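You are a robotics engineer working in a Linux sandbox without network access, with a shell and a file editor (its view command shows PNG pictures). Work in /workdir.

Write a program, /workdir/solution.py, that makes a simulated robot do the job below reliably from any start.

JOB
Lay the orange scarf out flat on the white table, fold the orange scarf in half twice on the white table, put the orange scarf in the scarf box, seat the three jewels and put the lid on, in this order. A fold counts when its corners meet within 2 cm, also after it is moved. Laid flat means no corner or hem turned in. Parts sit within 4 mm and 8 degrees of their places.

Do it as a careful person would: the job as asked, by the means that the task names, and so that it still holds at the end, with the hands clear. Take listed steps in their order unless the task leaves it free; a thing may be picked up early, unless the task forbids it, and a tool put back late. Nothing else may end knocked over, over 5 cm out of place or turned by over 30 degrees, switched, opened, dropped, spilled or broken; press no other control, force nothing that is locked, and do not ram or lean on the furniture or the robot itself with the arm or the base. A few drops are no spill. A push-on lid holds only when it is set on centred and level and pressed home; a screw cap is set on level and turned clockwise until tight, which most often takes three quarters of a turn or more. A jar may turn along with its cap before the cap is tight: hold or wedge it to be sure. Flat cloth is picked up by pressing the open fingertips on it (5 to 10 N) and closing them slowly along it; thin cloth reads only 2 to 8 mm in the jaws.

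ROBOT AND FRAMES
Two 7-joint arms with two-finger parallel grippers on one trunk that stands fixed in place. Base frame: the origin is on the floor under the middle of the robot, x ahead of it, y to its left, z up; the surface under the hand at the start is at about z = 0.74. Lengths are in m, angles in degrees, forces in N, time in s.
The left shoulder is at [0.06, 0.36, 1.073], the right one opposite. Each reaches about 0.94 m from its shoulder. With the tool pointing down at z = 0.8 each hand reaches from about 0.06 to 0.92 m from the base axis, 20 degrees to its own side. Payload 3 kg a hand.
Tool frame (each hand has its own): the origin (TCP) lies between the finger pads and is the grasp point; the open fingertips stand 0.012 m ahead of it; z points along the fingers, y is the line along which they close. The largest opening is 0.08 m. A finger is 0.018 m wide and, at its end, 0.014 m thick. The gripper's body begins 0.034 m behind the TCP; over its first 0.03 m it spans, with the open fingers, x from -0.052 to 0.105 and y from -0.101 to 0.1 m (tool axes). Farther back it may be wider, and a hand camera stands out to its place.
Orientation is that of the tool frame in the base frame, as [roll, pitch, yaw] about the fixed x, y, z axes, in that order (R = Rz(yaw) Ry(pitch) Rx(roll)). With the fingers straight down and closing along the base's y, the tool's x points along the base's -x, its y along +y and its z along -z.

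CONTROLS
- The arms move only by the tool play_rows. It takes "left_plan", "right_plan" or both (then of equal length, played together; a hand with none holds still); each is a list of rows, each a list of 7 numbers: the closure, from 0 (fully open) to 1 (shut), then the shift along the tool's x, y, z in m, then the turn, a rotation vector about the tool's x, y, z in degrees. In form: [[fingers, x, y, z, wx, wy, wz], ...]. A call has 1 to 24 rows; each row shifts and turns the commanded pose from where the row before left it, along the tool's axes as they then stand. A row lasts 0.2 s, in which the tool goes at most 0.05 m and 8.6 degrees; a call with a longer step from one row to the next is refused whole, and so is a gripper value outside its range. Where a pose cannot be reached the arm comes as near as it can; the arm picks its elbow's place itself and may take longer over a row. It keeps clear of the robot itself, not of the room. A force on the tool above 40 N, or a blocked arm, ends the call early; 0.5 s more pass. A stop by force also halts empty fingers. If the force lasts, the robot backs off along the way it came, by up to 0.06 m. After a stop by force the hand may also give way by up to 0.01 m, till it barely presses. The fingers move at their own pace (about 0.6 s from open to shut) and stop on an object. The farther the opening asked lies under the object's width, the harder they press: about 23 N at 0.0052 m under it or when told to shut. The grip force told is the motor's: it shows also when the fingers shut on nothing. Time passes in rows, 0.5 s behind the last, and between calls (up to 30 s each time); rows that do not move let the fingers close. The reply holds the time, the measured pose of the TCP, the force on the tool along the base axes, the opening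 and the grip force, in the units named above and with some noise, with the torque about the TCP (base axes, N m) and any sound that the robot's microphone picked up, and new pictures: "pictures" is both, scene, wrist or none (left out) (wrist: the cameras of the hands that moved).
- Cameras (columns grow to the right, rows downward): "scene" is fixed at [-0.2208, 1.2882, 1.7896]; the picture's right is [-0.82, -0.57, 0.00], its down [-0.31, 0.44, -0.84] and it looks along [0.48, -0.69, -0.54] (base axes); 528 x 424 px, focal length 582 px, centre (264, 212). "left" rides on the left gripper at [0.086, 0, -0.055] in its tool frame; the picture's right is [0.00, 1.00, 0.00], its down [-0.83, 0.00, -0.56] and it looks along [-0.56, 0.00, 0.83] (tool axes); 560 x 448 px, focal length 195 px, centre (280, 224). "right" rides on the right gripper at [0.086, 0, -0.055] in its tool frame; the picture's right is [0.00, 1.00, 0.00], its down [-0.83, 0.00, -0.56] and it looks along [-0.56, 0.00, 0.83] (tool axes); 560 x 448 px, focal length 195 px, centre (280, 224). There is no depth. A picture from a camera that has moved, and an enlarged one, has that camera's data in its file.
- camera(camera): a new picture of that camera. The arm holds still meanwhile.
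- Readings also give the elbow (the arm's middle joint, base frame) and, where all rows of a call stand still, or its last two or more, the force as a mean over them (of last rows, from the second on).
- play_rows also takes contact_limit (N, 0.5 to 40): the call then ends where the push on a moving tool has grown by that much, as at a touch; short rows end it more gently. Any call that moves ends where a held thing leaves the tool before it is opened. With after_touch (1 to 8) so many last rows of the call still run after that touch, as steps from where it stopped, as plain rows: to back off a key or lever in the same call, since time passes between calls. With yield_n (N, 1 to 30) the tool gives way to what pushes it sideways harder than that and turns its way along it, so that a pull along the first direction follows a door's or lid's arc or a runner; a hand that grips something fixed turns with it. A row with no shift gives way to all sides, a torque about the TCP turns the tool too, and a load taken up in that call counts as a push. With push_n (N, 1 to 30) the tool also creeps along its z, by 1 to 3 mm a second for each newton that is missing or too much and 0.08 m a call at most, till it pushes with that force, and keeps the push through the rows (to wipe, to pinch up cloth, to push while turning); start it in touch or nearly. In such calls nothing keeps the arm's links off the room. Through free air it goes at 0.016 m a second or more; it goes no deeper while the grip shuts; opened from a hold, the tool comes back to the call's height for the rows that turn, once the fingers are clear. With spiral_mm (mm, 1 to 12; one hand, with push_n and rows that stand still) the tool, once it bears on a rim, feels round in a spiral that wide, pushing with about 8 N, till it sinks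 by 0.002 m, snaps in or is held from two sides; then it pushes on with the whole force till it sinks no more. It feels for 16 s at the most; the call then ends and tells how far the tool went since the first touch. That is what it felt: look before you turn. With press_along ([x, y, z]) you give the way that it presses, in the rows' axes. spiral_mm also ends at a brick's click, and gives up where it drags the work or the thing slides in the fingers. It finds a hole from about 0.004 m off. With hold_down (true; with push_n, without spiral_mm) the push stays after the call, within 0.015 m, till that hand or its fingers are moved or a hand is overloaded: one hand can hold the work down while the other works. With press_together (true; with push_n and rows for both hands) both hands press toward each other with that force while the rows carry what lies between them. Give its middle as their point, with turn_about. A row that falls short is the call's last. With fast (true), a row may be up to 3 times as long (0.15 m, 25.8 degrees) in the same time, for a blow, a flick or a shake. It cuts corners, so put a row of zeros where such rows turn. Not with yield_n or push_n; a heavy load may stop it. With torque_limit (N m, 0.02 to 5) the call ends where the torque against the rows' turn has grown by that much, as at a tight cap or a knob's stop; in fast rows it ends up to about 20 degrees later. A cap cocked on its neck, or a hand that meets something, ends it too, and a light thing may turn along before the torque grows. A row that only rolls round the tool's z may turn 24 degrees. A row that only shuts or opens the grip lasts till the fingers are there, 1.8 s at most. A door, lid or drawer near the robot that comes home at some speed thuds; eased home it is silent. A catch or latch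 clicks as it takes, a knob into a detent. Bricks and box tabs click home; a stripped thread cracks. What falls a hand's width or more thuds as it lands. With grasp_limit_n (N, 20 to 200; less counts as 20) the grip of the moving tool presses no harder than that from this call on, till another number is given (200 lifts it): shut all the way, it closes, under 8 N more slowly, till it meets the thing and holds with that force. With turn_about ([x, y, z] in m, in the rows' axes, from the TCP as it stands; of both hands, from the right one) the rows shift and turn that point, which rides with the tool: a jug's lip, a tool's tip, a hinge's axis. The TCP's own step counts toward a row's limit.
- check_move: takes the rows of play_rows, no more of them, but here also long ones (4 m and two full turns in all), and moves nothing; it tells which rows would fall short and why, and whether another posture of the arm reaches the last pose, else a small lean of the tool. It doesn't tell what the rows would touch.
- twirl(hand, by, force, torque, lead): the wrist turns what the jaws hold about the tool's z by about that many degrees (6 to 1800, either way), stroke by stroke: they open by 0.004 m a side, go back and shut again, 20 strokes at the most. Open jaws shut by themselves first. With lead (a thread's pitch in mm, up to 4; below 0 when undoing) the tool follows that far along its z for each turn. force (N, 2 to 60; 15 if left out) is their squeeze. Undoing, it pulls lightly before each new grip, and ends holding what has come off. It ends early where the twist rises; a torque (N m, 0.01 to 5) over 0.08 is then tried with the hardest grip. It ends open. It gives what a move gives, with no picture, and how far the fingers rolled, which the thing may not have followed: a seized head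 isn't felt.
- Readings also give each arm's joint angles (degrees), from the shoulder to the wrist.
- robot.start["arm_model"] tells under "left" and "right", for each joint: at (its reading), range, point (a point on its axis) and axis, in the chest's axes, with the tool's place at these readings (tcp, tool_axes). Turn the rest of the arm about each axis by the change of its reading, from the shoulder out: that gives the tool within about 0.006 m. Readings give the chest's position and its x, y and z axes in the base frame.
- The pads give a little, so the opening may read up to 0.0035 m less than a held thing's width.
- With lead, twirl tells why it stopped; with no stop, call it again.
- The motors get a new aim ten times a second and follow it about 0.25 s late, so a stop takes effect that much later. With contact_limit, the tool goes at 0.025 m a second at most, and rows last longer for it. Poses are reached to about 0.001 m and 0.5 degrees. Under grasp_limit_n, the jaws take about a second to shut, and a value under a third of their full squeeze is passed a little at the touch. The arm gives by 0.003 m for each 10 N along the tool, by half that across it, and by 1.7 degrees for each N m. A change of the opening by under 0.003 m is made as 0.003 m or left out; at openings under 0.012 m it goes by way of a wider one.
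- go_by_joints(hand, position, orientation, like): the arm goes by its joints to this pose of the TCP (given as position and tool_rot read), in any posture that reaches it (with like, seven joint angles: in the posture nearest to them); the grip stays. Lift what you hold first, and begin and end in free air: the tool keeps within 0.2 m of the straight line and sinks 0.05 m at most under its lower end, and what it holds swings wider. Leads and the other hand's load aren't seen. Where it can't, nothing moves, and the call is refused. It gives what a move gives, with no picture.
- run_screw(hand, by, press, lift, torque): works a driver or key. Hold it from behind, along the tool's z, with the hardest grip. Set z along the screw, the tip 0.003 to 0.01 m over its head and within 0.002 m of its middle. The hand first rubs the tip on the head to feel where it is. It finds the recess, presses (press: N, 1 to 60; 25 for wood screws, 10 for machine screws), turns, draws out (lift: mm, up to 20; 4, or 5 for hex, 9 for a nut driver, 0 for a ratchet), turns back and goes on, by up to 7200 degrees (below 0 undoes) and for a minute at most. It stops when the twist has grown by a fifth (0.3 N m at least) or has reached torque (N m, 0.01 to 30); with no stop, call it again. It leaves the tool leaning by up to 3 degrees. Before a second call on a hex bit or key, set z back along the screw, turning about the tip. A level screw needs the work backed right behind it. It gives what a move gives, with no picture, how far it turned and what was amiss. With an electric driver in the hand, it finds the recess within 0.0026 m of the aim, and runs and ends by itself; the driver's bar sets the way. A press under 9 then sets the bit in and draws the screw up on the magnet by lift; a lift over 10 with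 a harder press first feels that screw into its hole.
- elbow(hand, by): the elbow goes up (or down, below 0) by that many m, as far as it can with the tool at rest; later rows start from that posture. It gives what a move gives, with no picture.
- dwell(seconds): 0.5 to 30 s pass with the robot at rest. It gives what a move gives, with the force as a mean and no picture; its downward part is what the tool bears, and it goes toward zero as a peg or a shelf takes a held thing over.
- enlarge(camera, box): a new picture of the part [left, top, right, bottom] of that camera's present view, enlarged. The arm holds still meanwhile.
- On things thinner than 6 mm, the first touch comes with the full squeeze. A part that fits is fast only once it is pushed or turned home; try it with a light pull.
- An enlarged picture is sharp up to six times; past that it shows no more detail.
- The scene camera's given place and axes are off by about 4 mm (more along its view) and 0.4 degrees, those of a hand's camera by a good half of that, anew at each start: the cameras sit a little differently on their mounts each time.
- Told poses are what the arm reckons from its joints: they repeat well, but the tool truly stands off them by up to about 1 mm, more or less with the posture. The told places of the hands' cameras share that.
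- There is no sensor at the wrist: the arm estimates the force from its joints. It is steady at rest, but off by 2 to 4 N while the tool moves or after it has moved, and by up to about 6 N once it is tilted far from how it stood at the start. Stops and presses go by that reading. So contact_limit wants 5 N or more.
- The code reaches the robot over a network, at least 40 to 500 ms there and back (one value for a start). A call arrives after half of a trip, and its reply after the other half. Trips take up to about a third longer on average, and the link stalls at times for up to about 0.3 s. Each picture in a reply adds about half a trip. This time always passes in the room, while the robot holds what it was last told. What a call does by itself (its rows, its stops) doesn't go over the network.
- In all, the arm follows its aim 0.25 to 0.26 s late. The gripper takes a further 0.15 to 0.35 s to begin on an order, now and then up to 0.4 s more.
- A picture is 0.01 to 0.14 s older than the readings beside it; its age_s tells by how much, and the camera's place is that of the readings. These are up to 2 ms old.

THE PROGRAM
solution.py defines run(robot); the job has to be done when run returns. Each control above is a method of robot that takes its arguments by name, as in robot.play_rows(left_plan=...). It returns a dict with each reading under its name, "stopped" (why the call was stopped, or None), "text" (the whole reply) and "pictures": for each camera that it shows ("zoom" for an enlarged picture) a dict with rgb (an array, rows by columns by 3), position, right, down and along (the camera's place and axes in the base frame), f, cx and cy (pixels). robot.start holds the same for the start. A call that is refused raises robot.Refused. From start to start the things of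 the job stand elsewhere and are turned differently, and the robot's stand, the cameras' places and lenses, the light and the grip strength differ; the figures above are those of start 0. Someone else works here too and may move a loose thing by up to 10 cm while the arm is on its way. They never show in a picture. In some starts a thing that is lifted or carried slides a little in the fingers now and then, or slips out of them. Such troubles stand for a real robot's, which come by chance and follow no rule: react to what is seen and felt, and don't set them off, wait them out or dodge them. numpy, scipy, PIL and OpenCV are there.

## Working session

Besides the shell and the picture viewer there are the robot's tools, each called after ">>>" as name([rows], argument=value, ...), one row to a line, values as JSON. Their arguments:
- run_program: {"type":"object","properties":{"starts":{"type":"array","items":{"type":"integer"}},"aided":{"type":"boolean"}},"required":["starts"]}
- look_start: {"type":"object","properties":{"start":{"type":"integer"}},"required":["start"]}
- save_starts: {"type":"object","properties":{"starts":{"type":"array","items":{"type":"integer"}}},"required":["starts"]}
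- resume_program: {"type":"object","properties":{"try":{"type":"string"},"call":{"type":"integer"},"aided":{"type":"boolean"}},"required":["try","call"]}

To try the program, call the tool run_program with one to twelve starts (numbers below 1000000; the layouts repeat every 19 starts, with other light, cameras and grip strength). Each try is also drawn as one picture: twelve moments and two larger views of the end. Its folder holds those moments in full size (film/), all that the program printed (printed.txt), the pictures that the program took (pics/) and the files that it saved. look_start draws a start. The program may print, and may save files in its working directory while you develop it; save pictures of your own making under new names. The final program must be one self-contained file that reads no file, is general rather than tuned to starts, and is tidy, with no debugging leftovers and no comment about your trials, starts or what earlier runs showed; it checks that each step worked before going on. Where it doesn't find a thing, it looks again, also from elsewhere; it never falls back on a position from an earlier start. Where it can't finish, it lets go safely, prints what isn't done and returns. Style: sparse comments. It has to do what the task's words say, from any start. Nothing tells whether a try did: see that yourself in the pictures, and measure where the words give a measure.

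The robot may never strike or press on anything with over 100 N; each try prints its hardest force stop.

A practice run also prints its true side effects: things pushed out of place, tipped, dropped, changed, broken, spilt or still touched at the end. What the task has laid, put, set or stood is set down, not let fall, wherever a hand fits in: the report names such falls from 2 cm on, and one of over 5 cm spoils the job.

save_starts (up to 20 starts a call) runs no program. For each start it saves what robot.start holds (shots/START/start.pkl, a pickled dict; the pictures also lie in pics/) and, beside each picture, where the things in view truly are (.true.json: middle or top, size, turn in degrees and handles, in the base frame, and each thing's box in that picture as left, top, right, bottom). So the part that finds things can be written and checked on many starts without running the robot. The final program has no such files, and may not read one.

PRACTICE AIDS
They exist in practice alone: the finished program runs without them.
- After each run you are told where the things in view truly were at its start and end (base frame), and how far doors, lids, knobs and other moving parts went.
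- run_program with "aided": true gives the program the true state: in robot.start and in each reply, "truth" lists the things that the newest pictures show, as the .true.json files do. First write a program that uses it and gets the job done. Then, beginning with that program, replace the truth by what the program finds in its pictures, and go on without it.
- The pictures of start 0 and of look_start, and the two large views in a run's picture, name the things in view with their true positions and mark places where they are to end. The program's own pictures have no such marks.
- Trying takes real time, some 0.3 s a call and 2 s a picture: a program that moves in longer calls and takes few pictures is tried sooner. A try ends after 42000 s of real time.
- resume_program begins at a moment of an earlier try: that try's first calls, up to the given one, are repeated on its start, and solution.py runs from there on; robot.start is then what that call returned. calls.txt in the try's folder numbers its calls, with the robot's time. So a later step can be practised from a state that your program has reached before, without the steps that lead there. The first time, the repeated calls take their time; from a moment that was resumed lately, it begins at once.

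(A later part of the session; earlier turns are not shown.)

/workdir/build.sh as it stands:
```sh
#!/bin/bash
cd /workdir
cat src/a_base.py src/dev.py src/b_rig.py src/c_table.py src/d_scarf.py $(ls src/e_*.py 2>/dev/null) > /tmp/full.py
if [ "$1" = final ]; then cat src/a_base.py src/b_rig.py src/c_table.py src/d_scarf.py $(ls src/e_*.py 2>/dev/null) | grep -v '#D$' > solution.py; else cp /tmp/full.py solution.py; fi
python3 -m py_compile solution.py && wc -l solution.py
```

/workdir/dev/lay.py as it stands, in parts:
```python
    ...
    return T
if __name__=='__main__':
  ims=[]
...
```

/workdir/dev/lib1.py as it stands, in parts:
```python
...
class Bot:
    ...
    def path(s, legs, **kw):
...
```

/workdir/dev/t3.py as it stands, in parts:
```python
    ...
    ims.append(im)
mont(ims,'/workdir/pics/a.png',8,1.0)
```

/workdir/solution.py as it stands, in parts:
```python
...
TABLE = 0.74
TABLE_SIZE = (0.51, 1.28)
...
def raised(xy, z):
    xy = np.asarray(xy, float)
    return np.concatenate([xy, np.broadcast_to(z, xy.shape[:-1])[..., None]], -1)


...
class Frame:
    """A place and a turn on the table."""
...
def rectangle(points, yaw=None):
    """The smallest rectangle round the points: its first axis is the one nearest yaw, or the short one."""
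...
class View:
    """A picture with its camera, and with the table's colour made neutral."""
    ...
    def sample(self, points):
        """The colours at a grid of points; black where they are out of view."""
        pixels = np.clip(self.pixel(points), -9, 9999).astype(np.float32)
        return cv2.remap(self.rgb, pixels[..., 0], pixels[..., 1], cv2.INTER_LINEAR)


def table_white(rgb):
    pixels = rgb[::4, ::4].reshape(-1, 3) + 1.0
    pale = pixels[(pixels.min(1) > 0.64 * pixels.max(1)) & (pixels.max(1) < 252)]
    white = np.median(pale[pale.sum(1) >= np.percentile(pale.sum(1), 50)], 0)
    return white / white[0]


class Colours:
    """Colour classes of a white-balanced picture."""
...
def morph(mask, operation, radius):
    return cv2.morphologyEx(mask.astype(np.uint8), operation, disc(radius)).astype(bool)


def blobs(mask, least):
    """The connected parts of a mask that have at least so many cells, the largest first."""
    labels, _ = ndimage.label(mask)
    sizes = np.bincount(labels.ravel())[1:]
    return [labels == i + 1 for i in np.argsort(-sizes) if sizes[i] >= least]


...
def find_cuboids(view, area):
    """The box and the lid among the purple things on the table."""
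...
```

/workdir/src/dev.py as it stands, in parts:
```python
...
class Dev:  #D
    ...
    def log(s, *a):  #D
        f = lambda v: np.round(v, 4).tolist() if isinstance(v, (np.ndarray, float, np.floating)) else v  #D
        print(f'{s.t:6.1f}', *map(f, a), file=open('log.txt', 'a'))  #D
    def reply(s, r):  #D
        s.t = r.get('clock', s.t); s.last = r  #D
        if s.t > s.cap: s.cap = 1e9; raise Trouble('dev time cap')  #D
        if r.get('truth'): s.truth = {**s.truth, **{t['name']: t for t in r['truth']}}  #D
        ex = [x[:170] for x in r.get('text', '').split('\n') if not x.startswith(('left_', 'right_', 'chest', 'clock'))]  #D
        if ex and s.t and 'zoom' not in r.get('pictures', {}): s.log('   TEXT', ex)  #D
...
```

```bash
cd /workdir; for s in 0 1 2 3 6 7 10 11 95 99 102 105; do echo "== $s"; cut -c1-330 runs/013_start$s/log.txt; done
```

```text
== 0
   2.3    TEXT ["left joints allow a turn about the tool's z of: [210.0, -120.0]", "right joints allow a turn about the tool's z of: [120.0, -210.0]"]
   4.9    TEXT ["left joints allow a turn about the tool's z of: [250.0, -80.0]", "right joints allow a turn about the tool's z of: [210.0, -220.0]"]
   4.9 survey 0.421 [0.676, 0.041] [0.685, 0.04, 0.74] box [0.6127, 0.3348] 204.5509 ([0.614, 0.333, 0.763], -155.0, 0) lid [0.7634, -0.3582] -71.1921 ([0.762, -0.361, 0.761], 109.0, 0) {'ring': [0.499, -0.014], 'square brooch': [0.507, -0.328], 'round brooch': [0.484, -0.104]}
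   4.9 work [0.641, -0.0547]
   7.8    TEXT ["left joints allow a turn about the tool's z of: [230.0, -160.0]"]
   7.8 close ring [0.5005, -0.0175] 0.0 ([0.499, -0.017, 0.752], -67.0, 0)
   9.2    TEXT ["left joints allow a turn about the tool's z of: [230.0, -170.0]"]
   9.2 TROUBLE the ring has moved ['run', 'clear_with_left', 'move', 'take_jewel'] {'left': [0.5, -0.017, 0.815, -55.801, 0.4, -0.2], 'right': [0.36, -0.6, 1.05, 0.0, 0.0, 0.0]}
== 1
   2.3    TEXT ["left joints allow a turn about the tool's z of: [210.0, -120.0]", "right joints allow a turn about the tool's z of: [120.0, -210.0]"]
   6.4    TEXT ["left joints allow a turn about the tool's z of: [250.0, -80.0]", "right joints allow a turn about the tool's z of: [210.0, -220.0]"]
   6.4 survey 0.375 [0.63, 0.089] [0.635, 0.09, 0.74] box [0.7192, 0.3778] 262.6583 ([0.716, 0.376, 0.763], -98.0, 0) lid [0.6821, -0.2894] -71.6554 ([0.68, -0.291, 0.761], -72.0, 0) {'round brooch': [0.464, -0.359], 'ring': [0.419, 0.142], 'square brooch': [0.431, 0.007]}
   6.4 work [0.595, 0.0374]
   9.9    TEXT ["left joints allow a turn about the tool's z of: [240.0, -130.0]"]
   9.9 close ring [0.4172, 0.1427] 0.0 ([0.416, 0.143, 0.752], 15.0, 0)
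  12.1    TEXT ["left joints allow a turn about the tool's z of: [240.0, -180.0]"]
  14.5    TEXT ["left joints allow a turn about the tool's z of: [240.0, -180.0]"]
  16.4    TEXT ["left joints allow a turn about the tool's z of: [240.0, -180.0]"]
  16.4 grip ring 0.0255 [0.4179, 0.1426, 0.7641, -46.1997, -0.1, -0.2] ([0.416, 0.144, 0.752], 22.0, 1)
  18.1    TEXT ["left joints allow a turn about the tool's z of: [240.0, -140.0]"]
  21.2    TEXT ["left joints allow a turn about the tool's z of: [150.0, -190.0]"]
  23.7    TEXT ["left joints allow a turn about the tool's z of: [190.0, -230.0]"]
  26.0    TEXT ["left joints allow a turn about the tool's z of: [190.0, -230.0]", "stopped in row 6 (left hand): the force on the tool changed by as much as was asked; the commanded pose now lies on the row's line, as far along as the tool got"]
  28.5    TEXT ["left joints allow a turn about the tool's z of: [140.0, -180.0]"]
  28.5 set down ring [0.4425, 0.4765]
  32.2    TEXT ["left joints allow a turn about the tool's z of: [250.0, -150.0]"]
  32.2 close square brooch [0.4303, 0.0062] -38.6598 ([0.429, 0.007, 0.749], 51.0, 0)
  34.4    TEXT ["left joints allow a turn about the tool's z of: [260.0, -150.0]"]
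  36.7    TEXT ["left joints allow a turn about the tool's z of: [260.0, -160.0]"]
  38.5    TEXT ["left joints allow a turn about the tool's z of: [260.0, -160.0]"]
  38.5 grip square brooch 0.0269 [0.4304, 0.0057, 0.7599, -38.5, 0.0, 0.2] ([0.429, 0.007, 0.749], 51.0, 0)
  40.4    TEXT ["left joints allow a turn about the tool's z of: [260.0, -150.0]"]
  44.0    TEXT ["left joints allow a turn about the tool's z of: [200.0, -180.0]"]
  45.7    TEXT ["left joints allow a turn about the tool's z of: [200.0, -220.0]", 'stops so far: 1, the hardest at 40 N', 'stopped in row 4 (left hand): the force on the tool passed its limit at 40 N (the readings are from after the stop); the commanded pose is now the measured one']
  45.7 TROUBLE stopped in row 4 (left hand): the force on the tool passed its limit at 40 N (the readings are from after the stop); the commanded pose is now the measured one ['run', 'clear_with_left', 'move', 'set_down', 'lower', 'play'] {'left': [0.441, 0.474, 0.784, -38.3, 0.0, -0.1], 'right': [0.36, -0.6, 1.05, 0.1, 0.1, -0.
== 2
   2.6    TEXT ["left joints allow a turn about the tool's z of: [210.0, -120.0]", "right joints allow a turn about the tool's z of: [120.0, -210.0]"]
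   6.7    TEXT ["left joints allow a turn about the tool's z of: [250.0, -80.0]", "right joints allow a turn about the tool's z of: [210.0, -220.0]"]
   6.7 survey 0.373 [0.628, 0.087] [0.635, 0.09, 0.74] box [0.6896, 0.3771] 49.3396 ([0.689, 0.376, 0.763], 49.0, 0) lid [0.7321, -0.2681] -88.247 ([0.732, -0.268, 0.761], 92.0, 0) {'round brooch': [0.489, -0.311], 'ring': [0.541, -0.114], 'square brooch': [0.463, -0.428]}
   6.7 work [0.593, -0.0147]
  10.8    TEXT ["left joints allow a turn about the tool's z of: [220.0, -140.0]"]
  10.8 close ring [0.5413, -0.1163] 0.0 ([0.54, -0.116, 0.752], -127.0, 0)
  13.3    TEXT ["left joints allow a turn about the tool's z of: [220.0, -160.0]"]
  16.1    TEXT ["left joints allow a turn about the tool's z of: [220.0, -160.0]"]
  17.6    TEXT ["left joints allow a turn about the tool's z of: [220.0, -160.0]"]
  17.6 grip ring 0.0255 [0.5425, -0.1155, 0.7651, -59.7003, 0.2, -0.1] ([0.542, -0.115, 0.752], -128.0, 0)
  19.2    TEXT ["left joints allow a turn about the tool's z of: [220.0, -160.0]"]
  22.6    TEXT ["left joints allow a turn about the tool's z of: [180.0, -200.0]"]
  24.1    TEXT ["left joints allow a turn about the tool's z of: [180.0, -240.0]"]
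  26.3    TEXT ["left joints allow a turn about the tool's z of: [180.0, -240.0]", "stopped in row 7 (left hand): the force on the tool changed by as much as was asked; the commanded pose now lies on the row's line, as far along as the tool got"]
  28.8    TEXT ["left joints allow a turn about the tool's z of: [130.0, -200.0]"]
  28.8 set down ring [0.4405, 0.4745]
  31.7    TEXT ["left joints allow a turn about the tool's z of: [240.0, -130.0]"]
  31.7 watch [0.1567, 0.2795] 0.0301 -1.1233 [0.0533, 0.0468, 0.0584, 0.0376] [1, 0, 0, 0] [[.536,.191,.741],[.618,.127,.741],[.529,.06,.761],[.563,.158,.783]] 0.2
  31.7 tip [0.5535, 0.2072] -60.0795
  35.4    TEXT ["left joints allow a turn about the tool's z of: [210.0, -200.0]"]
  39.8    TEXT ["left joints allow a turn about the tool's z of: [210.0, -200.0]"]
  41.3    TEXT ["left joints allow a turn about the tool's z of: [210.0, -200.0]"]
  41.3 pinched {'left': 0.0025} [[.554,.205,.77],[.618,.127,.741],[.53,.06,.761],[.557,.16,.791]] 0.2
  45.6    TEXT ["left joints allow a turn about the tool's z of: [210.0, -130.0]"]
  48.4    TEXT ["left joints allow a turn about the tool's z of: [130.0, -230.0]"]
  51.5    TEXT ["right joints allow a turn about the tool's z of: [120.0, -210.0]"]
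  55.2    TEXT ["right joints allow a turn about the tool's z of: [80.0, -250.0]"]
  55.2 survey 0.373 [0.628, 0.087] [0.635, 0.09, 0.74] box [0.6882, 0.3763] 49.5077 ([0.689, 0.376, 0.763], 49.0, 0) lid [0.7321, -0.268] -88.3452 ([0.732, -0.268, 0.761], 92.0, 0) {'ring': [0.441, 0.475], 'round brooch': [0.489, -0.311], 'square brooch': [0.463, -0.428]}
  59.3    TEXT ["right joints allow a turn about the tool's z of: [210.0, -150.0]"]
  59.3 lid [0.7319, -0.2673] -88.3143 ([0.732, -0.268, 0.761], 92.0, 0)
  61.5    TEXT ["right joints allow a turn about the tool's z of: [230.0, -150.0]"]
  63.0    TEXT ["right joints allow a turn about the tool's z of: [230.0, -150.0]"]
  65.1    TEXT ["right joints allow a turn about the tool's z of: [230.0, -150.0]"]
  65.1 grip lid 0.0227 [0.7323, -0.2671, 0.7775, 91.8, 0.0, 0.2] ([0.733, -0.268, 0.762], 92.0, 0)
  66.7    TEXT ["right joints allow a turn about the tool's z of: [230.0, -150.0]"]
  66.7 lid up [0.7312, -0.2673, 0.8414, 91.8, 0.0, 0.2] ([0.732, -0.268, 0.826], 92.0, 0)
  68.3    TEXT ["right joints allow a turn about the tool's z of: [240.0, -150.0]", 'stopped in row 2 (right hand): the held thing left the tool; the commanded pose is now the measured one']
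  68.3 TROUBLE stopped in row 2 (right hand): the held thing left the tool; the commanded pose is now the measured one ['run', 'lay_flat', 'clear_with_right', 'move', 'set_down', 'travel', 'play'] {'left': [0.543, 0.45, 1.359, -60.0, 0.1, 0.2], 'right': [0.711, -0.351, 0.842, 91.499, 0.1, -0.3]}
== 3
   2.9    TEXT ["left joints allow a turn about the tool's z of: [210.0, -120.0]", "right joints allow a turn about the tool's z of: [120.0, -210.0]"]
   6.4    TEXT ["left joints allow a turn about the tool's z of: [250.0, -80.0]", "right joints allow a turn about the tool's z of: [210.0, -220.0]"]
   6.4 survey 0.373 [0.628, 0.037] [0.635, 0.04, 0.74] box [0.6997, 0.3965] 167.5563 ([0.696, 0.397, 0.763], 168.0, 0) lid [0.7334, -0.3908] 85.0955 ([0.733, -0.389, 0.761], 85.0, 0) {'ring': [0.632, -0.105], 'round brooch': [0.602, -0.175], 'square brooch': [0.441, -0.221]}
   6.4 work [0.593, 0.0]
  10.3    TEXT ["left joints allow a turn about the tool's z of: [220.0, -150.0]"]
  10.3 close ring [0.6302, -0.1073] 45.0 ([0.629, -0.106, 0.752], -32.0, 0)
  12.0    TEXT ["left joints allow a turn about the tool's z of: [200.0, -160.0]"]
  14.1    TEXT ["left joints allow a turn about the tool's z of: [200.0, -160.0]"]
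  15.9    TEXT ["left joints allow a turn about the tool's z of: [200.0, -160.0]"]
  15.9 grip ring 0.0273 [0.6303, -0.1078, 0.7639, -69.1998, -0.1, -0.1] ([0.63, -0.105, 0.753], -32.0, 1)
  17.5    TEXT ["left joints allow a turn about the tool's z of: [200.0, -160.0]", 'stopped in row 5 (left hand): the held thing left the tool; the commanded pose is now the measured one']
  17.5 TROUBLE stopped in row 5 (left hand): the held thing left the tool; the commanded pose is now the measured one ['run', 'clear_with_left', 'move', 'take_jewel', 'grip', 'play'] {'left': [0.63, -0.107, 0.824, -69.2, -0.1, 0.0], 'right': [0.36, -0.6, 1.05, 0.0, 0.0, 0.0]}
== 6
   2.0    TEXT ["left joints allow a turn about the tool's z of: [210.0, -120.0]", "right joints allow a turn about the tool's z of: [120.0, -210.0]"]
   4.7    TEXT ["left joints allow a turn about the tool's z of: [250.0, -80.0]", "right joints allow a turn about the tool's z of: [210.0, -220.0]"]
   4.7 survey 0.373 [0.628, 0.035] [0.635, 0.04, 0.74] box [0.6284, 0.3975] 1.1529 ([0.626, 0.395, 0.763], 1.0, 0) lid [0.6577, -0.3818] 35.271 ([0.66, -0.38, 0.761], -145.0, 0) {'ring': [0.51, 0.073], 'round brooch': [0.583, -0.145], 'square brooch': [0.474, -0.165]}
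   4.7 work [0.593, 0.019]
   7.5    TEXT ["left joints allow a turn about the tool's z of: [240.0, -150.0]"]
   7.5 close ring [0.5094, 0.0722] 45.0 ([0.507, 0.072, 0.752], -174.0, 0)
   8.9    TEXT ["left joints allow a turn about the tool's z of: [250.0, -160.0]"]
  10.4    TEXT ["left joints allow a turn about the tool's z of: [250.0, -160.0]"]
  11.8    TEXT ["left joints allow a turn about the tool's z of: [250.0, -160.0]"]
  11.8 grip ring 0.0273 [0.5097, 0.072, 0.7638, -32.9003, 0.2, -0.1] ([0.508, 0.074, 0.752], -175.0, 0)
  13.4    TEXT ["left joints allow a turn about the tool's z of: [250.0, -160.0]"]
  16.5    TEXT ["left joints allow a turn about the tool's z of: [200.0, -180.0]"]
  18.6    TEXT ["left joints allow a turn about the tool's z of: [200.0, -220.0]"]
  20.6    TEXT ["left joints allow a turn about the tool's z of: [200.0, -220.0]", "stopped in row 6 (left hand): the force on the tool changed by as much as was asked; the commanded pose now lies on the row's line, as far along as the tool got"]
  23.0    TEXT ["left joints allow a turn about the tool's z of: [150.0, -170.0]"]
  23.0 set down ring [0.4405, 0.4975]
  27.2    TEXT ["left joints allow a turn about the tool's z of: [220.0, -150.0]"]
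  27.2 close round brooch [0.5822, -0.1466] 0.0 ([0.579, -0.145, 0.749], 126.0, 0)
  28.3    TEXT ["left joints allow a turn about the tool's z of: [220.0, -150.0]"]
  29.8    TEXT ["left joints allow a turn about the tool's z of: [220.0, -150.0]"]
  31.7    TEXT ["left joints allow a turn about the tool's z of: [220.0, -150.0]"]
  31.7 grip round brooch 0.0371 [0.582, -0.1474, 0.7594, -59.2995, -0.1, -0.3] ([0.58, -0.144, 0.75], 126.0, 0)
  33.3    TEXT ["left joints allow a turn about the tool's z of: [220.0, -150.0]"]
  36.7    TEXT ["left joints allow a turn about the tool's z of: [170.0, -200.0]"]
  38.6    TEXT ["left joints allow a turn about the tool's z of: [180.0, -250.0]"]
  39.5    TEXT ["left joints allow a turn about the tool's z of: [180.0, -250.0]", "stopped in row 2 (left hand): the force on the tool changed by as much as was asked; the commanded pose now lies on the row's line, as far along as the tool got"]
  42.4    TEXT ["left joints allow a turn about the tool's z of: [130.0, -200.0]"]
  42.4 set down round brooch [0.4405, 0.4975]
  46.5    TEXT ["left joints allow a turn about the tool's z of: [220.0, -130.0]"]
  46.5 close square brooch [0.4732, -0.1655] 0.0 ([0.471, -0.164, 0.749], -178.0, 0)
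  48.0    TEXT ["left joints allow a turn about the tool's z of: [200.0, -180.0]"]
  48.0 TROUBLE the square brooch has moved ['run', 'clear_with_left', 'move', 'take_jewel'] {'left': [0.474, -0.165, 0.814, -90.501, -0.4, 0.2], 'right': [0.36, -0.599, 1.052, 0.0, 0.0, 0.0]}
== 7
   2.2    TEXT ["left joints allow a turn about the tool's z of: [210.0, -120.0]", "right joints allow a turn about the tool's z of: [120.0, -210.0]"]
   5.7    TEXT ["left joints allow a turn about the tool's z of: [250.0, -80.0]", "right joints allow a turn about the tool's z of: [210.0, -220.0]"]
   5.7 survey 0.421 [0.676, 0.041] [0.685, 0.04, 0.74] box [0.6885, 0.3394] -66.6142 ([0.686, 0.339, 0.763], -67.0, 0) lid [0.767, -0.2508] 79.7575 ([0.763, -0.255, 0.761], 80.0, 0) {'ring': [0.783, 0.023], 'square brooch': [0.478, -0.34], 'round brooch': [0.516, -0.176]}
   5.7 work [0.641, -0.0347]
   9.7    TEXT ["left joints allow a turn about the tool's z of: [210.0, -130.0]"]
   9.7 close round brooch [0.5155, -0.1764] 0.0 ([0.515, -0.177, 0.749], -75.0, 0)
  11.1    TEXT ["left joints allow a turn about the tool's z of: [220.0, -160.0]"]
  12.7    TEXT ["left joints allow a turn about the tool's z of: [220.0, -150.0]"]
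  14.7    TEXT ["left joints allow a turn about the tool's z of: [220.0, -150.0]"]
  14.7 grip round brooch 0.0365 [0.515, -0.1757, 0.7603, -64.6003, 0.2, -0.1] ([0.515, -0.176, 0.749], -74.0, 0)
  16.1    TEXT ["left joints allow a turn about the tool's z of: [220.0, -160.0]"]
  20.2    TEXT ["left joints allow a turn about the tool's z of: [180.0, -240.0]"]
  22.4    TEXT ["left joints allow a turn about the tool's z of: [180.0, -240.0]"]
  24.1    TEXT ["left joints allow a turn about the tool's z of: [180.0, -240.0]", "stopped in row 5 (left hand): the force on the tool changed by as much as was asked; the commanded pose now lies on the row's line, as far along as the tool got"]
  26.3    TEXT ["left joints allow a turn about the tool's z of: [130.0, -190.0]"]
  26.3 set down round brooch [0.4885, 0.4585]
  29.3    TEXT ["left joints allow a turn about the tool's z of: [280.0, -70.0]"]
< truncated lines 141-191 >
...] 0.0 [[.532,.043,1.366],[.575,-.036,1.097],[.554,.122,.993],[.55,.025,1.131]] 0.11
  61.5    TEXT ["right joints allow a turn about the tool's z of: [260.0, -120.0]"]
  64.5    TEXT ["left joints allow a turn about the tool's z of: [190.0, -150.0]", "right joints allow a turn about the tool's z of: [240.0, -150.0]"]
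  64.5 hang left 0.4061 [[.533,.042,1.366],[.568,-.059,1.101],[.597,.03,.98],[.55,.001,1.126]] 0.09
  66.9    TEXT ["right joints allow a turn about the tool's z of: [230.0, -100.0]"]
  70.2    TEXT ["right joints allow a turn about the tool's z of: [260.0, -130.0]"]
  72.5    TEXT ["right joints allow a turn about the tool's z of: [260.0, -130.0]"]
  72.5 snatch right [0.5791, 0.1104, 0.9675] 0.0 [[.533,.042,1.366],[.567,-.036,1.096],[.55,.119,.992],[.543,.019,1.129]] 0.11
  75.6    TEXT ["right joints allow a turn about the tool's z of: [260.0, -120.0]"]
  78.6    TEXT ["left joints allow a turn about the tool's z of: [180.0, -150.0]", "right joints allow a turn about the tool's z of: [240.0, -150.0]"]
  78.6 hang left 0.4055 [[.534,.043,1.367],[.571,-.061,1.103],[.595,.029,.98],[.548,.002,1.126]] 0.09
  81.0    TEXT ["right joints allow a turn about the tool's z of: [230.0, -100.0]"]
  84.1    TEXT ["right joints allow a turn about the tool's z of: [260.0, -130.0]"]
  86.6    TEXT ["right joints allow a turn about the tool's z of: [260.0, -130.0]"]
  86.6 snatch right [0.5789, 0.1144, 0.9661] 0.0 [[.533,.043,1.367],[.575,-.034,1.097],[.542,.124,.994],[.55,.026,1.131]] 0.11
  89.3    TEXT ["right joints allow a turn about the tool's z of: [260.0, -120.0]"]
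  92.4    TEXT ["left joints allow a turn about the tool's z of: [190.0, -150.0]", "right joints allow a turn about the tool's z of: [240.0, -150.0]"]
  92.4 hang left 0.406 [[.533,.042,1.366],[.569,-.062,1.102],[.594,.028,.979],[.547,.003,1.126]] 0.09
  94.6    TEXT ["right joints allow a turn about the tool's z of: [230.0, -90.0]"]
  97.7    TEXT ["right joints allow a turn about the tool's z of: [260.0, -130.0]"]
 100.0    TEXT ["right joints allow a turn about the tool's z of: [260.0, -130.0]"]
 100.0 snatch right [0.5771, 0.1146, 0.9653] 0.0 [[.533,.042,1.367],[.577,-.038,1.098],[.54,.123,.994],[.552,.024,1.131]] 0.11
 102.8    TEXT ["right joints allow a turn about the tool's z of: [260.0, -120.0]"]
 105.9    TEXT ["left joints allow a turn about the tool's z of: [190.0, -150.0]", "right joints allow a turn about the tool's z of: [240.0, -150.0]"]
 105.9 hang left 0.4076 [[.534,.043,1.366],[.571,-.06,1.102],[.592,.024,.978],[.547,.003,1.126]] 0.09
 108.4    TEXT ["right joints allow a turn about the tool's z of: [230.0, -90.0]"]
 111.5    TEXT ["right joints allow a turn about the tool's z of: [260.0, -130.0]"]
 114.5    TEXT ["right joints allow a turn about the tool's z of: [260.0, -130.0]"]
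 114.5 snatch right [0.5771, 0.1064, 0.967] 0.0 [[.533,.043,1.366],[.574,-.042,1.097],[.56,.112,.99],[.548,.02,1.129]] 0.11
 117.0    TEXT ["right joints allow a turn about the tool's z of: [260.0, -120.0]"]
 120.1    TEXT ["left joints allow a turn about the tool's z of: [190.0, -150.0]", "right joints allow a turn about the tool's z of: [240.0, -150.0]"]
 120.1 hang left 0.4073 [[.533,.043,1.366],[.57,-.058,1.101],[.593,.024,.978],[.548,.002,1.126]] 0.09
 122.3    TEXT ["right joints allow a turn about the tool's z of: [230.0, -100.0]"]
 125.4    TEXT ["right joints allow a turn about the tool's z of: [260.0, -130.0]"]
 127.9    TEXT ["right joints allow a turn about the tool's z of: [260.0, -130.0]"]
 127.9 snatch right [0.5777, 0.1107, 0.9664] 0.0 [[.533,.043,1.367],[.57,-.036,1.097],[.545,.118,.992],[.545,.019,1.13]] 0.1
 130.4    TEXT ["right joints allow a turn about the tool's z of: [260.0, -120.0]"]
 133.4    TEXT ["left joints allow a turn about the tool's z of: [180.0, -140.0]", "right joints allow a turn about the tool's z of: [240.0, -150.0]"]
 133.4 hang left 0.4085 [[.533,.041,1.366],[.57,-.06,1.102],[.592,.022,.978],[.548,.0,1.126]] 0.09
 136.1    TEXT ["right joints allow a turn about the tool's z of: [230.0, -90.0]"]
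 139.0    TEXT ["right joints allow a turn about the tool's z of: [260.0, -130.0]"]
 142.0    TEXT ["right joints allow a turn about the tool's z of: [260.0, -130.0]"]
 142.0 snatch right [0.5746, 0.0796, 0.9724] 0.0 [[.533,.041,1.367],[.559,-.058,1.101],[.58,.101,.99],[.545,.01,1.129]] 0.11
 145.2    TEXT ["right joints allow a turn about the tool's z of: [260.0, -120.0]"]
 148.1    TEXT ["left joints allow a turn about the tool's z of: [180.0, -150.0]", "right joints allow a turn about the tool's z of: [240.0, -150.0]"]
 148.1 hang left 0.4131 [[.533,.042,1.366],[.583,-.064,1.103],[.59,-.002,.977],[.561,-.016,1.125]] 0.09
 150.3    TEXT ["right joints allow a turn about the tool's z of: [230.0, -90.0]"]
 153.3    TEXT ["right joints allow a turn about the tool's z of: [260.0, -130.0]"]
 160.9    TEXT ["right joints allow a turn about the tool's z of: [260.0, -130.0]"]
 160.9 snatch right [0.585, 0.0311, 0.9795] 0.0022 [[.533,.042,1.366],[.563,-.064,1.101],[.597,-.002,.984],[.548,-.067,1.124]] 0.09
 164.8    TEXT ["left joints allow a turn about the tool's z of: [140.0, -200.0]", "right joints allow a turn about the tool's z of: [200.0, -140.0]"]
 167.8    TEXT ["left joints allow a turn about the tool's z of: [140.0, -210.0]"]
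 171.6    TEXT ['right hand out of reach, approached as far as the arm can: row 9 (row 9: the arm is stretched; short by 0.009 m and 0.0 degrees)', "left joints allow a turn about the tool's z of: [80.0, -240.0]", "right joints allow a turn about the tool's z of: [180.0, -150.0]"]
 171.6 TROUBLE the left hand did not reach its pose ['run', 'lay_flat', 'take_two_corners', 'play'] {'left': [0.541, 0.264, 1.138, -89.677, 67.403, 0.384], 'right': [0.54, 0.005, 1.366, 90.1, -0.2, 0.0]}
== 11
   2.2    TEXT ["left joints allow a turn about the tool's z of: [210.0, -120.0]", "right joints allow a turn about the tool's z of: [120.0, -210.0]"]
   6.1    TEXT ["left joints allow a turn about the tool's z of: [250.0, -80.0]", "right joints allow a turn about the tool's z of: [210.0, -220.0]"]
   9.8    TEXT ["left joints allow a turn about the tool's z of: [270.0, -120.0]", "right joints allow a turn about the tool's z of: [120.0, -220.0]"]
  13.5    TEXT ["left joints allow a turn about the tool's z of: [240.0, -70.0]", "right joints allow a turn about the tool's z of: [210.0, -220.0]"]
  17.7    TEXT ["left joints allow a turn about the tool's z of: [200.0, -130.0]", "right joints allow a turn about the tool's z of: [130.0, -200.0]"]
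  21.7    TEXT ["left joints allow a turn about the tool's z of: [250.0, -80.0]", "right joints allow a turn about the tool's z of: [210.0, -220.0]"]
  21.7 TROUBLE the box or the lid was not found ['run', 'survey'] {'left': [0.578, 0.001, 1.201, 0.2, 0.0, 0.2], 'right': [0.359, -0.6, 1.051, -0.1, -0.1, 0.2]}
== 95
   2.2    TEXT ["left joints allow a turn about the tool's z of: [210.0, -120.0]", "right joints allow a turn about the tool's z of: [120.0, -210.0]"]
   5.0    TEXT ["left joints allow a turn about the tool's z of: [250.0, -80.0]", "right joints allow a turn about the tool's z of: [210.0, -220.0]"]
   5.0 survey 0.419 [0.674, 0.037] [0.685, 0.04, 0.74] box [0.6174, 0.3296] 204.8293 ([0.614, 0.333, 0.763], -155.0, 0) lid [0.7634, -0.3607] -71.0314 ([0.762, -0.361, 0.761], 109.0, 0) {'ring': [0.496, -0.019], 'square brooch': [0.506, -0.332], 'round brooch': [0.482, -0.109]}
   5.0 work [0.639, -0.0602]
   7.8    TEXT ["left joints allow a turn about the tool's z of: [230.0, -160.0]"]
   7.8 close ring [0.4986, -0.0128] 0.0 ([0.499, -0.017, 0.752], -67.0, 0)
   9.3    TEXT ["left joints allow a turn about the tool's z of: [230.0, -170.0]"]
   9.3 TROUBLE the ring has moved ['run', 'clear_with_left', 'move', 'take_jewel'] {'left': [0.498, -0.012, 0.815, -55.302, 0.5, -0.2], 'right': [0.36, -0.599, 1.049, 0.0, 0.0, 0.0]}
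== 99
   1.8    TEXT ["left joints allow a turn about the tool's z of: [210.0, -120.0]", "right joints allow a turn about the tool's z of: [120.0, -210.0]"]
   4.4    TEXT ["left joints allow a turn about the tool's z of: [250.0, -80.0]", "right joints allow a turn about the tool's z of: [210.0, -220.0]"]
   7.0    TEXT ["left joints allow a turn about the tool's z of: [220.0, -120.0]", "right joints allow a turn about the tool's z of: [120.0, -220.0]"]
  10.2    TEXT ["left joints allow a turn about the tool's z of: [240.0, -70.0]", "right joints allow a turn about the tool's z of: [210.0, -220.0]"]
  13.9    TEXT ["left joints allow a turn about the tool's z of: [190.0, -130.0]", "right joints allow a turn about the tool's z of: [130.0, -200.0]"]
  17.6    TEXT ["left joints allow a turn about the tool's z of: [250.0, -80.0]", "right joints allow a turn about the tool's z of: [210.0, -220.0]"]
  17.6 TROUBLE the box or the lid was not found ['run', 'survey'] {'left': [0.582, 0.002, 1.201, -0.0, 0.1, -0.1], 'right': [0.36, -0.6, 1.051, 0.0, 0.0, 0.0]}
== 102
   2.2    TEXT ["left joints allow a turn about the tool's z of: [210.0, -120.0]", "right joints allow a turn about the tool's z of: [120.0, -210.0]"]
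   6.0    TEXT ["left joints allow a turn about the tool's z of: [250.0, -80.0]", "right joints allow a turn about the tool's z of: [210.0, -220.0]"]
   9.3    TEXT ["left joints allow a turn about the tool's z of: [220.0, -120.0]", "right joints allow a turn about the tool's z of: [120.0, -270.0]"]
  13.4    TEXT ["left joints allow a turn about the tool's z of: [240.0, -70.0]", "right joints allow a turn about the tool's z of: [210.0, -220.0]"]
  17.9    TEXT ["left joints allow a turn about the tool's z of: [200.0, -130.0]", "right joints allow a turn about the tool's z of: [130.0, -200.0]"]
  22.5    TEXT ["left joints allow a turn about the tool's z of: [250.0, -80.0]", "right joints allow a turn about the tool's z of: [210.0, -220.0]"]
  22.5 TROUBLE the box or the lid was not found ['run', 'survey'] {'left': [0.579, -0.0, 1.199, 0.0, 0.0, -0.2], 'right': [0.361, -0.6, 1.05, -0.001, -0.2, 0.3]}
== 105
   2.0    TEXT ["left joints allow a turn about the tool's z of: [210.0, -120.0]", "right joints allow a turn about the tool's z of: [120.0, -210.0]"]
   4.8    TEXT ["left joints allow a turn about the tool's z of: [250.0, -80.0]", "right joints allow a turn about the tool's z of: [210.0, -220.0]"]
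   4.8 survey 0.371 [0.626, 0.037] [0.635, 0.04, 0.74] box [0.7258, 0.4193] 26.727 ([0.725, 0.416, 0.763], 27.0, 0) lid [0.6878, -0.3733] -30.6937 ([0.684, -0.374, 0.761], -30.0, 0) {'round brooch': [0.476, -0.14], 'ring': [0.436, -0.221], 'square brooch': [0.446, -0.371]}
   4.8 work [0.591, 0.026]
   9.2    TEXT ["left joints allow a turn about the tool's z of: [180.0, -200.0]"]
   9.2 close round brooch [0.4772, -0.1429] 45.0 ([0.475, -0.143, 0.749], 83.0, 0)
  11.4    TEXT ["left joints allow a turn about the tool's z of: [180.0, -210.0]"]
  14.0    TEXT ["left joints allow a turn about the tool's z of: [180.0, -210.0]"]
  15.4    TEXT ["left joints allow a turn about the tool's z of: [180.0, -210.0]"]
  15.4 grip round brooch 0.0359 [0.4777, -0.143, 0.7604, -110.4, 0.0, 0.1] ([0.478, -0.144, 0.749], 83.0, 0)
  16.8    TEXT ["left joints allow a turn about the tool's z of: [180.0, -210.0]"]
  20.2    TEXT ["left joints allow a turn about the tool's z of: [210.0, -170.0]"]
  21.6    TEXT ["left joints allow a turn about the tool's z of: [210.0, -210.0]"]
  23.9    TEXT ["left joints allow a turn about the tool's z of: [210.0, -210.0]", "stopped in row 7 (left hand): the force on the tool changed by as much as was asked; the commanded pose now lies on the row's line, as far along as the tool got"]
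  26.1    TEXT ["left joints allow a turn about the tool's z of: [160.0, -160.0]"]
  26.1 set down round brooch [0.4385, 0.5145]
  29.6    TEXT ["left joints allow a turn about the tool's z of: [280.0, -70.0]"]
  29.6 watch [0.1487, 0.2895] 0.0301 -20.8545 [0.025, 0.0441, 0.0618, 0.0197] [1, 1, 0, 0] [[.602,.106,.741],[.679,.024,.741],[.535,-.069,.743],[.608,.03,.794]] 0.21
  29.6 tip [0.6226, 0.1041] -66.2158
  33.0    TEXT ["left joints allow a turn about the tool's z of: [200.0, -190.0]"]
  37.8    TEXT ["left joints allow a turn about the tool's z of: [200.0, -190.0]"]
  39.2    TEXT ["left joints allow a turn about the tool's z of: [200.0, -190.0]"]
  39.2 pinched {'left': 0.0022} [[.615,.123,.758],[.682,.025,.741],[.533,-.068,.744],[.621,.032,.787]] 0.2
  43.0    TEXT ["left joints allow a turn about the tool's z of: [200.0, -140.0]"]
  45.1    TEXT ["left joints allow a turn about the tool's z of: [260.0, -360.0]"]
  47.7    TEXT ["left joints allow a turn about the tool's z of: [140.0, -200.0]"]
  49.7    TEXT ["left joints allow a turn about the tool's z of: [140.0, -200.0]"]
  50.5    TEXT ["left joints allow a turn about the tool's z of: [140.0, -200.0]"]
  53.9    TEXT ["left joints allow a turn about the tool's z of: [200.0, -170.0]", "right joints allow a turn about the tool's z of: [120.0, -210.0]"]
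  57.5    TEXT ["left joints allow a turn about the tool's z of: [240.0, -120.0]", "right joints allow a turn about the tool's z of: [210.0, -220.0]"]
  57.5 survey 0.371 [0.626, 0.037] [0.635, 0.04, 0.74] box [0.727, 0.4186] 26.8305 ([0.725, 0.416, 0.763], 27.0, 0) lid [0.6878, -0.3733] -30.7069 ([0.684, -0.374, 0.761], -30.0, 0) {'ring': [0.435, -0.222], 'round brooch': [0.439, 0.517], 'square brooch': [0.446, -0.371]}
  60.9    TEXT ["left joints allow a turn about the tool's z of: [220.0, -130.0]"]
  64.7    TEXT ["left joints allow a turn about the tool's z of: [130.0, -210.0]"]
  67.7    TEXT ["left joints allow a turn about the tool's z of: [40.0, -310.0]"]
  70.8    TEXT ["left joints allow a turn about the tool's z of: [130.0, -220.0]"]
  70.8 calib [-1.664, -2.6138, 4.0569, -0.5377, -0.8484, -1.8556, -1.166, -1.1633, 724.9822, 416.1803, 26820.3839] 0.1613 ([0.725, 0.416, 0.763], 27.0, 0)
  75.4    TEXT ["left joints allow a turn about the tool's z of: [180.0, -150.0]"]
  75.4 close ring [0.4332, -0.2256] 0.0 ([0.432, -0.225, 0.752], 99.0, 0)
  76.6    TEXT ["left joints allow a turn about the tool's z of: [180.0, -160.0]"]
  78.2    TEXT ["left joints allow a turn about the tool's z of: [180.0, -160.0]"]
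  80.1    TEXT ["left joints allow a turn about the tool's z of: [180.0, -160.0]"]
  80.1 grip ring 0.0271 [0.4338, -0.226, 0.7637, -72.7, -0.1, 0.0] ([0.433, -0.225, 0.752], 99.0, 1)
  81.8    TEXT ["left joints allow a turn about the tool's z of: [180.0, -160.0]"]
  84.6    TEXT ["left joints allow a turn about the tool's z of: [150.0, -200.0]", 'heard: thud', 'stopped in row 11 (left hand): the held thing left the tool; the commanded pose is now the measured one']
  84.6 TROUBLE stopped in row 11 (left hand): the held thing left the tool; the commanded pose is now the measured one ['run', 'seat', 'measure', 'travel', 'play'] {'left': [0.605, 0.152, 0.938, -67.2, 0.1, -0.2], 'right': [0.361, -0.598, 1.051, 0.0, 0.0, -0.1]}
```

```bash
cd /workdir && sed -i "s/if not x.startswith(('left_', 'right_', 'chest', 'clock'))\]/if not x.startswith(('left_', 'right_', 'chest', 'clock', 'left joints allow', 'right joints allow')) and 'changed by as much as was asked' not in x]/" src/dev.py && cat > dev/v.py <<'EOF'
import sys, pickle, glob, numpy as np, cv2
def load(run):
    out=[]
    try: f=open(f'/workdir/runs/{run}/log.pkl','rb')
    except FileNotFoundError: return out
    while True:
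        try: out.append(pickle.load(f))
        except Exception: break
    return out
def sheet(ims, path='/workdir/pics/a.png', cols=4, w=400):
    tiles=[]
    for im,txt in ims:
        im=np.ascontiguousarray(np.clip(im,0,255).astype(np.uint8))
        s=min(w/im.shape[1], w*0.8/im.shape[0]); im=cv2.resize(im,(int(im.shape[1]*s),int(im.shape[0]*s)),interpolation=cv2.INTER_AREA)
        t=np.zeros((int(w*0.8),w,3),np.uint8); t[:im.shape[0],:im.shape[1]]=im
        cv2.putText(t,txt,(3,14),0,0.45,(0,0,0),3); cv2.putText(t,txt,(3,14),0,0.45,(0,255,0),1); tiles.append(t)
    cols=min(cols,len(tiles))
    while len(tiles)%cols: tiles.append(np.zeros_like(tiles[0]))
    cv2.imwrite(path,np.vstack([np.hstack(tiles[i:i+cols]) for i in range(0,len(tiles),cols)])[...,::-1])
if __name__=='__main__':
    # usage: v.py [cols=4] [w=400] run:idx,idx | run:tag | run (list)
    ims=[];kw={}
    for a in sys.argv[1:]:
        if '=' in a: k,v=a.split('='); kw[k]=int(v) if v.isdigit() else v; continue
        run,_,sel=a.partition(':')
        r,s=run.split('_'); P=load(f'{r}_start{s}')
        if not sel: print(run,' '.join(f"{i}:{p['tag']}@{p['t']:.0f}" for i,p in enumerate(P))); continue
        for x in sel.split(','):
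            if x.lstrip('-').isdigit(): idx=[int(x)%len(P)]
            elif '..' in x: a0,b0=x.split('..'); idx=range(int(a0),min(int(b0)+1,len(P)))
            else: idx=[i for i,p in enumerate(P) if p['tag']==x]
            ims+=[(P[i]['pic']['rgb'],f"{s}:{i} {P[i]['tag']} {P[i]['hand'][0]} {P[i]['t']:.0f}") for i in idx]
    if ims: sheet(ims,**kw)
EOF
python3 dev/v.py 013_95 013_6 013_11 013_10; python3 dev/v.py 013_0:-1 013_95:-2,-1 013_6:-1 013_11:0,1,2 013_99:0,1,2 013_102:0,1; grep -v "joints allow" runs/013_start7/log.txt | cut -c1-300 | tail -12;  grep "stopped\|heard" runs/013_start7/log.txt | cut -c1-300; grep -v "joints allow" runs/013_start10/log.txt | cut -c1-300 | head -12
```

```text
013_95 0:survey@2 1:survey@2 2:survey@5 3:close_look@8 4:take_jewel@9
013_6 0:survey@2 1:survey@2 2:survey@5 3:close_look@8 4:take_jewel@9 5:close_look@27 6:take_jewel@28 7:close_look@46 8:take_jewel@48
013_11 0:survey@2 1:survey@2 2:survey@6 3:survey@10 4:survey@10 5:survey@14 6:survey@18 7:survey@18 8:survey@22
013_10 0:survey@2 1:survey@2 2:survey@5 3:close_look@10 4:take_jewel@11 5:watch@32 6:pinch@41 7:side_view@51 8:side_view@53 9:snatch@59 10:side_view@64 11:side_view@67 12:snatch@72 13:side_view@79 14:side_view@81 15:snatch@87 16:side_view@92 17:side_view@95 18:snatch@100 19:side_view@106 20:side_view@108 21:snatch@114 22:side_view@120 23:side_view@122 24:snatch@128 25:side_view@133 26:side_view@136 27:snatch@142 28:side_view@148 29:side_view@150 30:snatch@161
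   5.7 survey 0.421 [0.676, 0.041] [0.685, 0.04, 0.74] box [0.6885, 0.3394] -66.6142 ([0.686, 0.339, 0.763], -67.0, 0) lid [0.767, -0.2508] 79.7575 ([0.763, -0.255, 0.761], 80.0, 0) {'ring': [0.783, 0.023], 'square brooch': [0.478, -0.34], 'round brooch': [0.516, -0.176]}
   5.7 work [0.641, -0.0347]
   9.7 close round brooch [0.5155, -0.1764] 0.0 ([0.515, -0.177, 0.749], -75.0, 0)
  14.7 grip round brooch 0.0365 [0.515, -0.1757, 0.7603, -64.6003, 0.2, -0.1] ([0.515, -0.176, 0.749], -74.0, 0)
  26.3 set down round brooch [0.4885, 0.4585]
  29.3 watch [0.132, 0.2939] 0.0263 -29.0546 [0.0106, 0.0354, 0.044, 0.053] [1, 1, 0, 0] [[.624,.125,.741],[.702,.049,.741],[.566,-.035,.75],[.618,.042,.793]] 0.2
  29.3 tip [0.5408, -0.1022] -144.7546
  40.9 pinched {'left': 0.0021} [[.624,.125,.741],[.702,.049,.741],[.54,-.041,.768],[.619,.042,.79]] 0.2
  52.7 survey 0.421 [0.676, 0.041] [0.685, 0.04, 0.74] box [0.6885, 0.3394] -66.6142 ([0.686, 0.339, 0.763], -67.0, 0) lid [0.7672, -0.2507] 79.7805 ([0.763, -0.255, 0.761], 80.0, 0) {'round brooch': [0.489, 0.459], 'ring': [0.783, 0.026], 'square brooch': [0.478, -0.34]}
  56.7 lid [0.7614, -0.2518] 79.7754 ([0.763, -0.255, 0.761], 80.0, 0)
  61.9 grip lid 0.0232 [0.7616, -0.2515, 0.7764, 79.6007, 0.4, 0.1] ([0.761, -0.254, 0.761], 80.0, 0)
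  63.7 TROUBLE the lid was missed ['run', 'lay_flat', 'clear_with_right', 'move', 'take_lid', 'grip'] {'left': [0.591, 0.449, 1.36, -144.598, 0.4, 0.3], 'right': [0.761, -0.252, 0.879, 79.601, 0.4, 0.2]}
  24.1    TEXT ["left joints allow a turn about the tool's z of: [180.0, -240.0]", "stopped in row 5 (left hand): the force on the tool changed by as much as was asked; the commanded pose now lies on the row's line, as far along as the tool got"]
  37.5    TEXT ["left joints allow a turn about the tool's z of: [140.0, -250.0]", 'stopped in row 9 (left hand): the held thing left the tool; the commanded pose is now the measured one']
   5.0 survey 0.371 [0.626, 0.039] [0.635, 0.04, 0.74] box [0.7226, 0.4148] 27.2018 ([0.725, 0.416, 0.763], 27.0, 0) lid [0.6806, -0.3741] -30.2205 ([0.684, -0.374, 0.761], -30.0, 0) {'round brooch': [0.474, -0.145], 'ring': [0.428, -0.225], 'square brooch': [0.441, -0.374]}
   5.0 work [0.591, 0.0234]
   9.7 close round brooch [0.474, -0.1423] 0.0 ([0.475, -0.143, 0.749], 83.0, 0)
  14.9 grip round brooch 0.0364 [0.4751, -0.1418, 0.7599, -110.2993, 0.2, 0.2] ([0.475, -0.143, 0.749], 83.0, 0)
  27.8 set down round brooch [0.4385, 0.5165]
  31.8 watch [0.148, 0.2874] 0.0298 -20.7723 [0.0249, 0.043, 0.0605, 0.0189] [1, 1, 0, 0] [[.602,.106,.741],[.679,.024,.741],[.535,-.069,.743],[.608,.03,.794]] 0.21
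  31.8 tip [0.619, 0.0986] -68.0508
  41.0 pinched {'left': 0.0021} [[.612,.117,.761],[.679,.024,.741],[.535,-.069,.743],[.615,.03,.79]] 0.2
  51.0 hang left 0.403 [[.532,.043,1.366],[.568,-.065,1.104],[.598,.01,.995],[.568,.002,1.127]] 0.09
  58.8 snatch right [0.5793, 0.1115, 0.9687] 0.0 [[.532,.043,1.366],[.575,-.036,1.097],[.554,.122,.993],[.55,.025,1.131]] 0.11
  64.5 hang left 0.4061 [[.533,.042,1.366],[.568,-.059,1.101],[.597,.03,.98],[.55,.001,1.126]] 0.09
  72.5 snatch right [0.5791, 0.1104, 0.9675] 0.0 [[.533,.042,1.366],[.567,-.036,1.096],[.55,.119,.992],[.543,.019,1.129]] 0.11
```

View /workdir/pics/a.png

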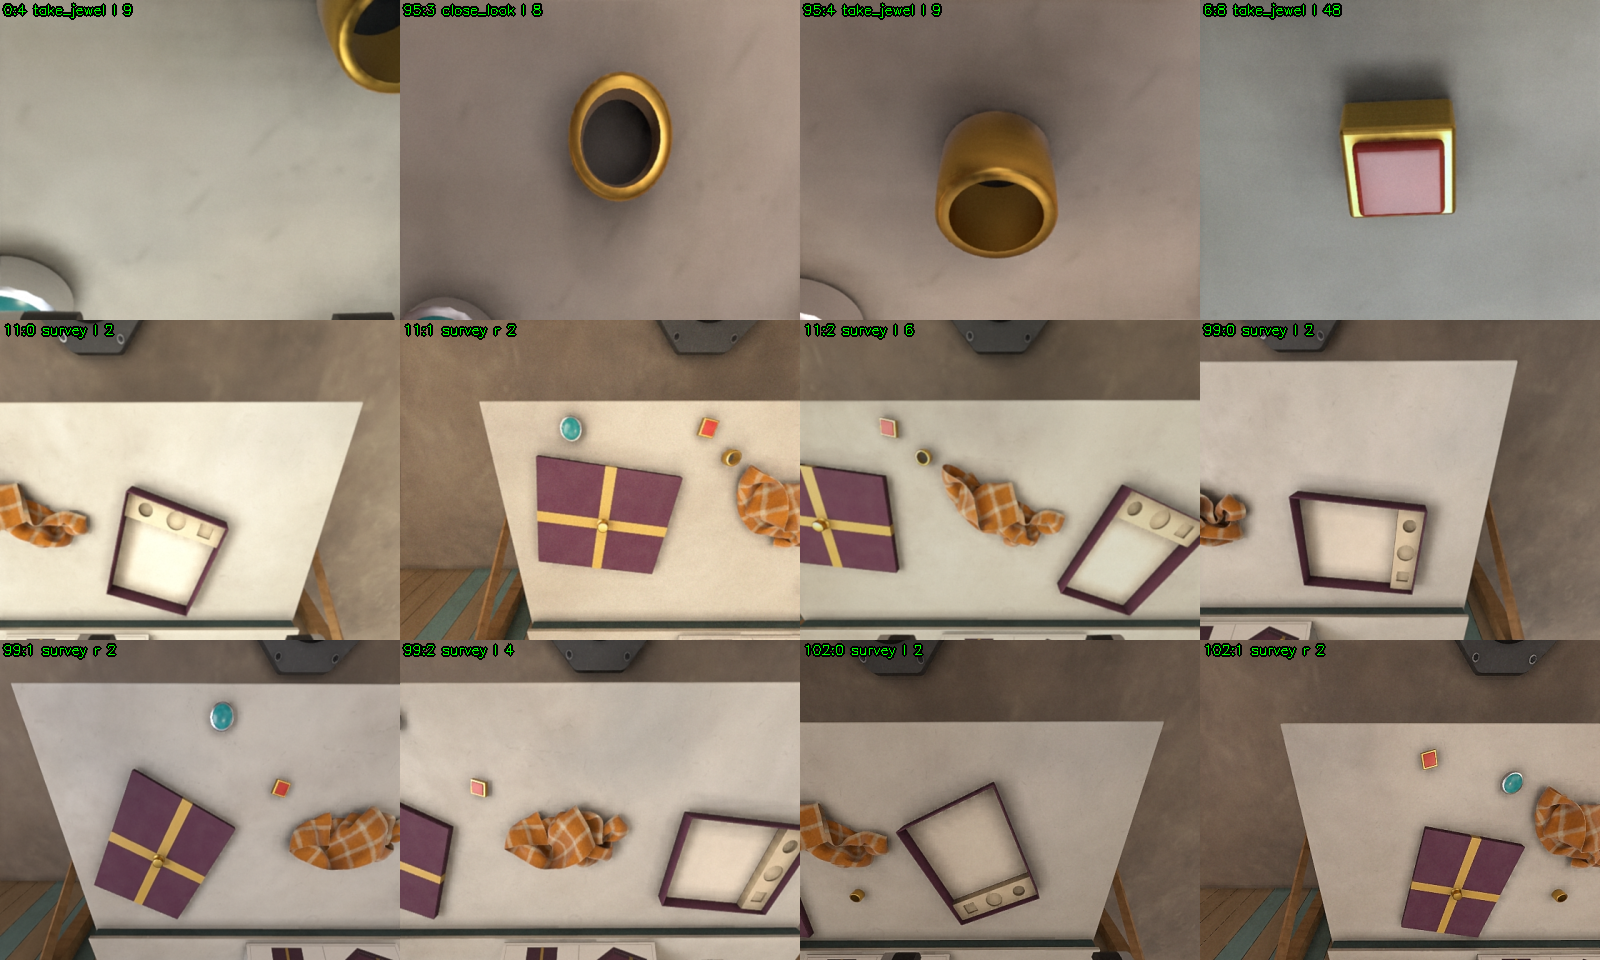

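```bash
cd /workdir && ./build.sh && cat > dev/t4.py <<'EOF'
import sys; sys.path.insert(0,'/workdir'); sys.path.insert(0,'/workdir/dev')
from solution import *
from v import load, sheet
ims=[]
for s in (11,99,102):
    P=load(f'013_start{s}')
    for p in P[:3]:
        v=View(p['pic'],table_white(P[0 if p['hand']=='left' else 1]['pic']['rgb']),np.zeros(6))
        T=Frame(p['truth']['white table']['top'][:2])
        step=0.003
        grid = T.grid(TABLE_SIZE, step)
        rgb=v.sample(raised(grid, TABLE + 0.03))
        purple = Colours(rgb).purple
        ims.append((np.where(purple[...,None],(0,255,0),rgb),str(s)))
        purple = sum(blobs(purple, 12), np.zeros_like(purple))
        for group in blobs(morph(purple, cv2.MORPH_DILATE, 0.03 / step), 0.02 / step ** 2):
            blob = group & purple
            frame, size = rectangle(grid[blob])
            print(s,p['hand'],frame.xy.round(3),size.round(3),round(blob.sum() * step ** 2/size.prod(),2))
        print('  ->',{k:(f.xy.round(3),round(f.yaw,1)) for k,f in find_cuboids(v,T).items()})
sheet(ims,cols=3,w=520)
EOF
python3 dev/t4.py
```

```text
1140 solution.py
11 left [0.731 0.309] [0.225 0.294] 0.19
  -> {}
11 right [ 0.633 -0.393] [0.227 0.28 ] 0.78
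  -> {'lid': (array([ 0.638, -0.393]), -7.5)}
11 left [ 0.634 -0.353] [0.225 0.229] 0.61
11 left [0.732 0.305] [0.248 0.282] 0.27
  -> {}
99 left [0.698 0.304] [0.236 0.284] 0.19
  -> {}
99 right [ 0.666 -0.491] [0.224 0.28 ] 0.78
  -> {'lid': (array([ 0.673, -0.494]), 61.2)}
99 left [0.697 0.305] [0.232 0.299] 0.19
99 left [ 0.701 -0.415] [0.095 0.286] 0.85
  -> {}
102 left [0.689 0.341] [0.229 0.287] 0.14
  -> {'box': (array([0.683, 0.342]), -66.5)}
102 right [ 0.754 -0.263] [0.226 0.281] 0.78
  -> {}
102 left [ 0.753 -0.244] [0.226 0.284] 0.78
102 left [0.685 0.34 ] [0.231 0.299] 0.2
  -> {}
```

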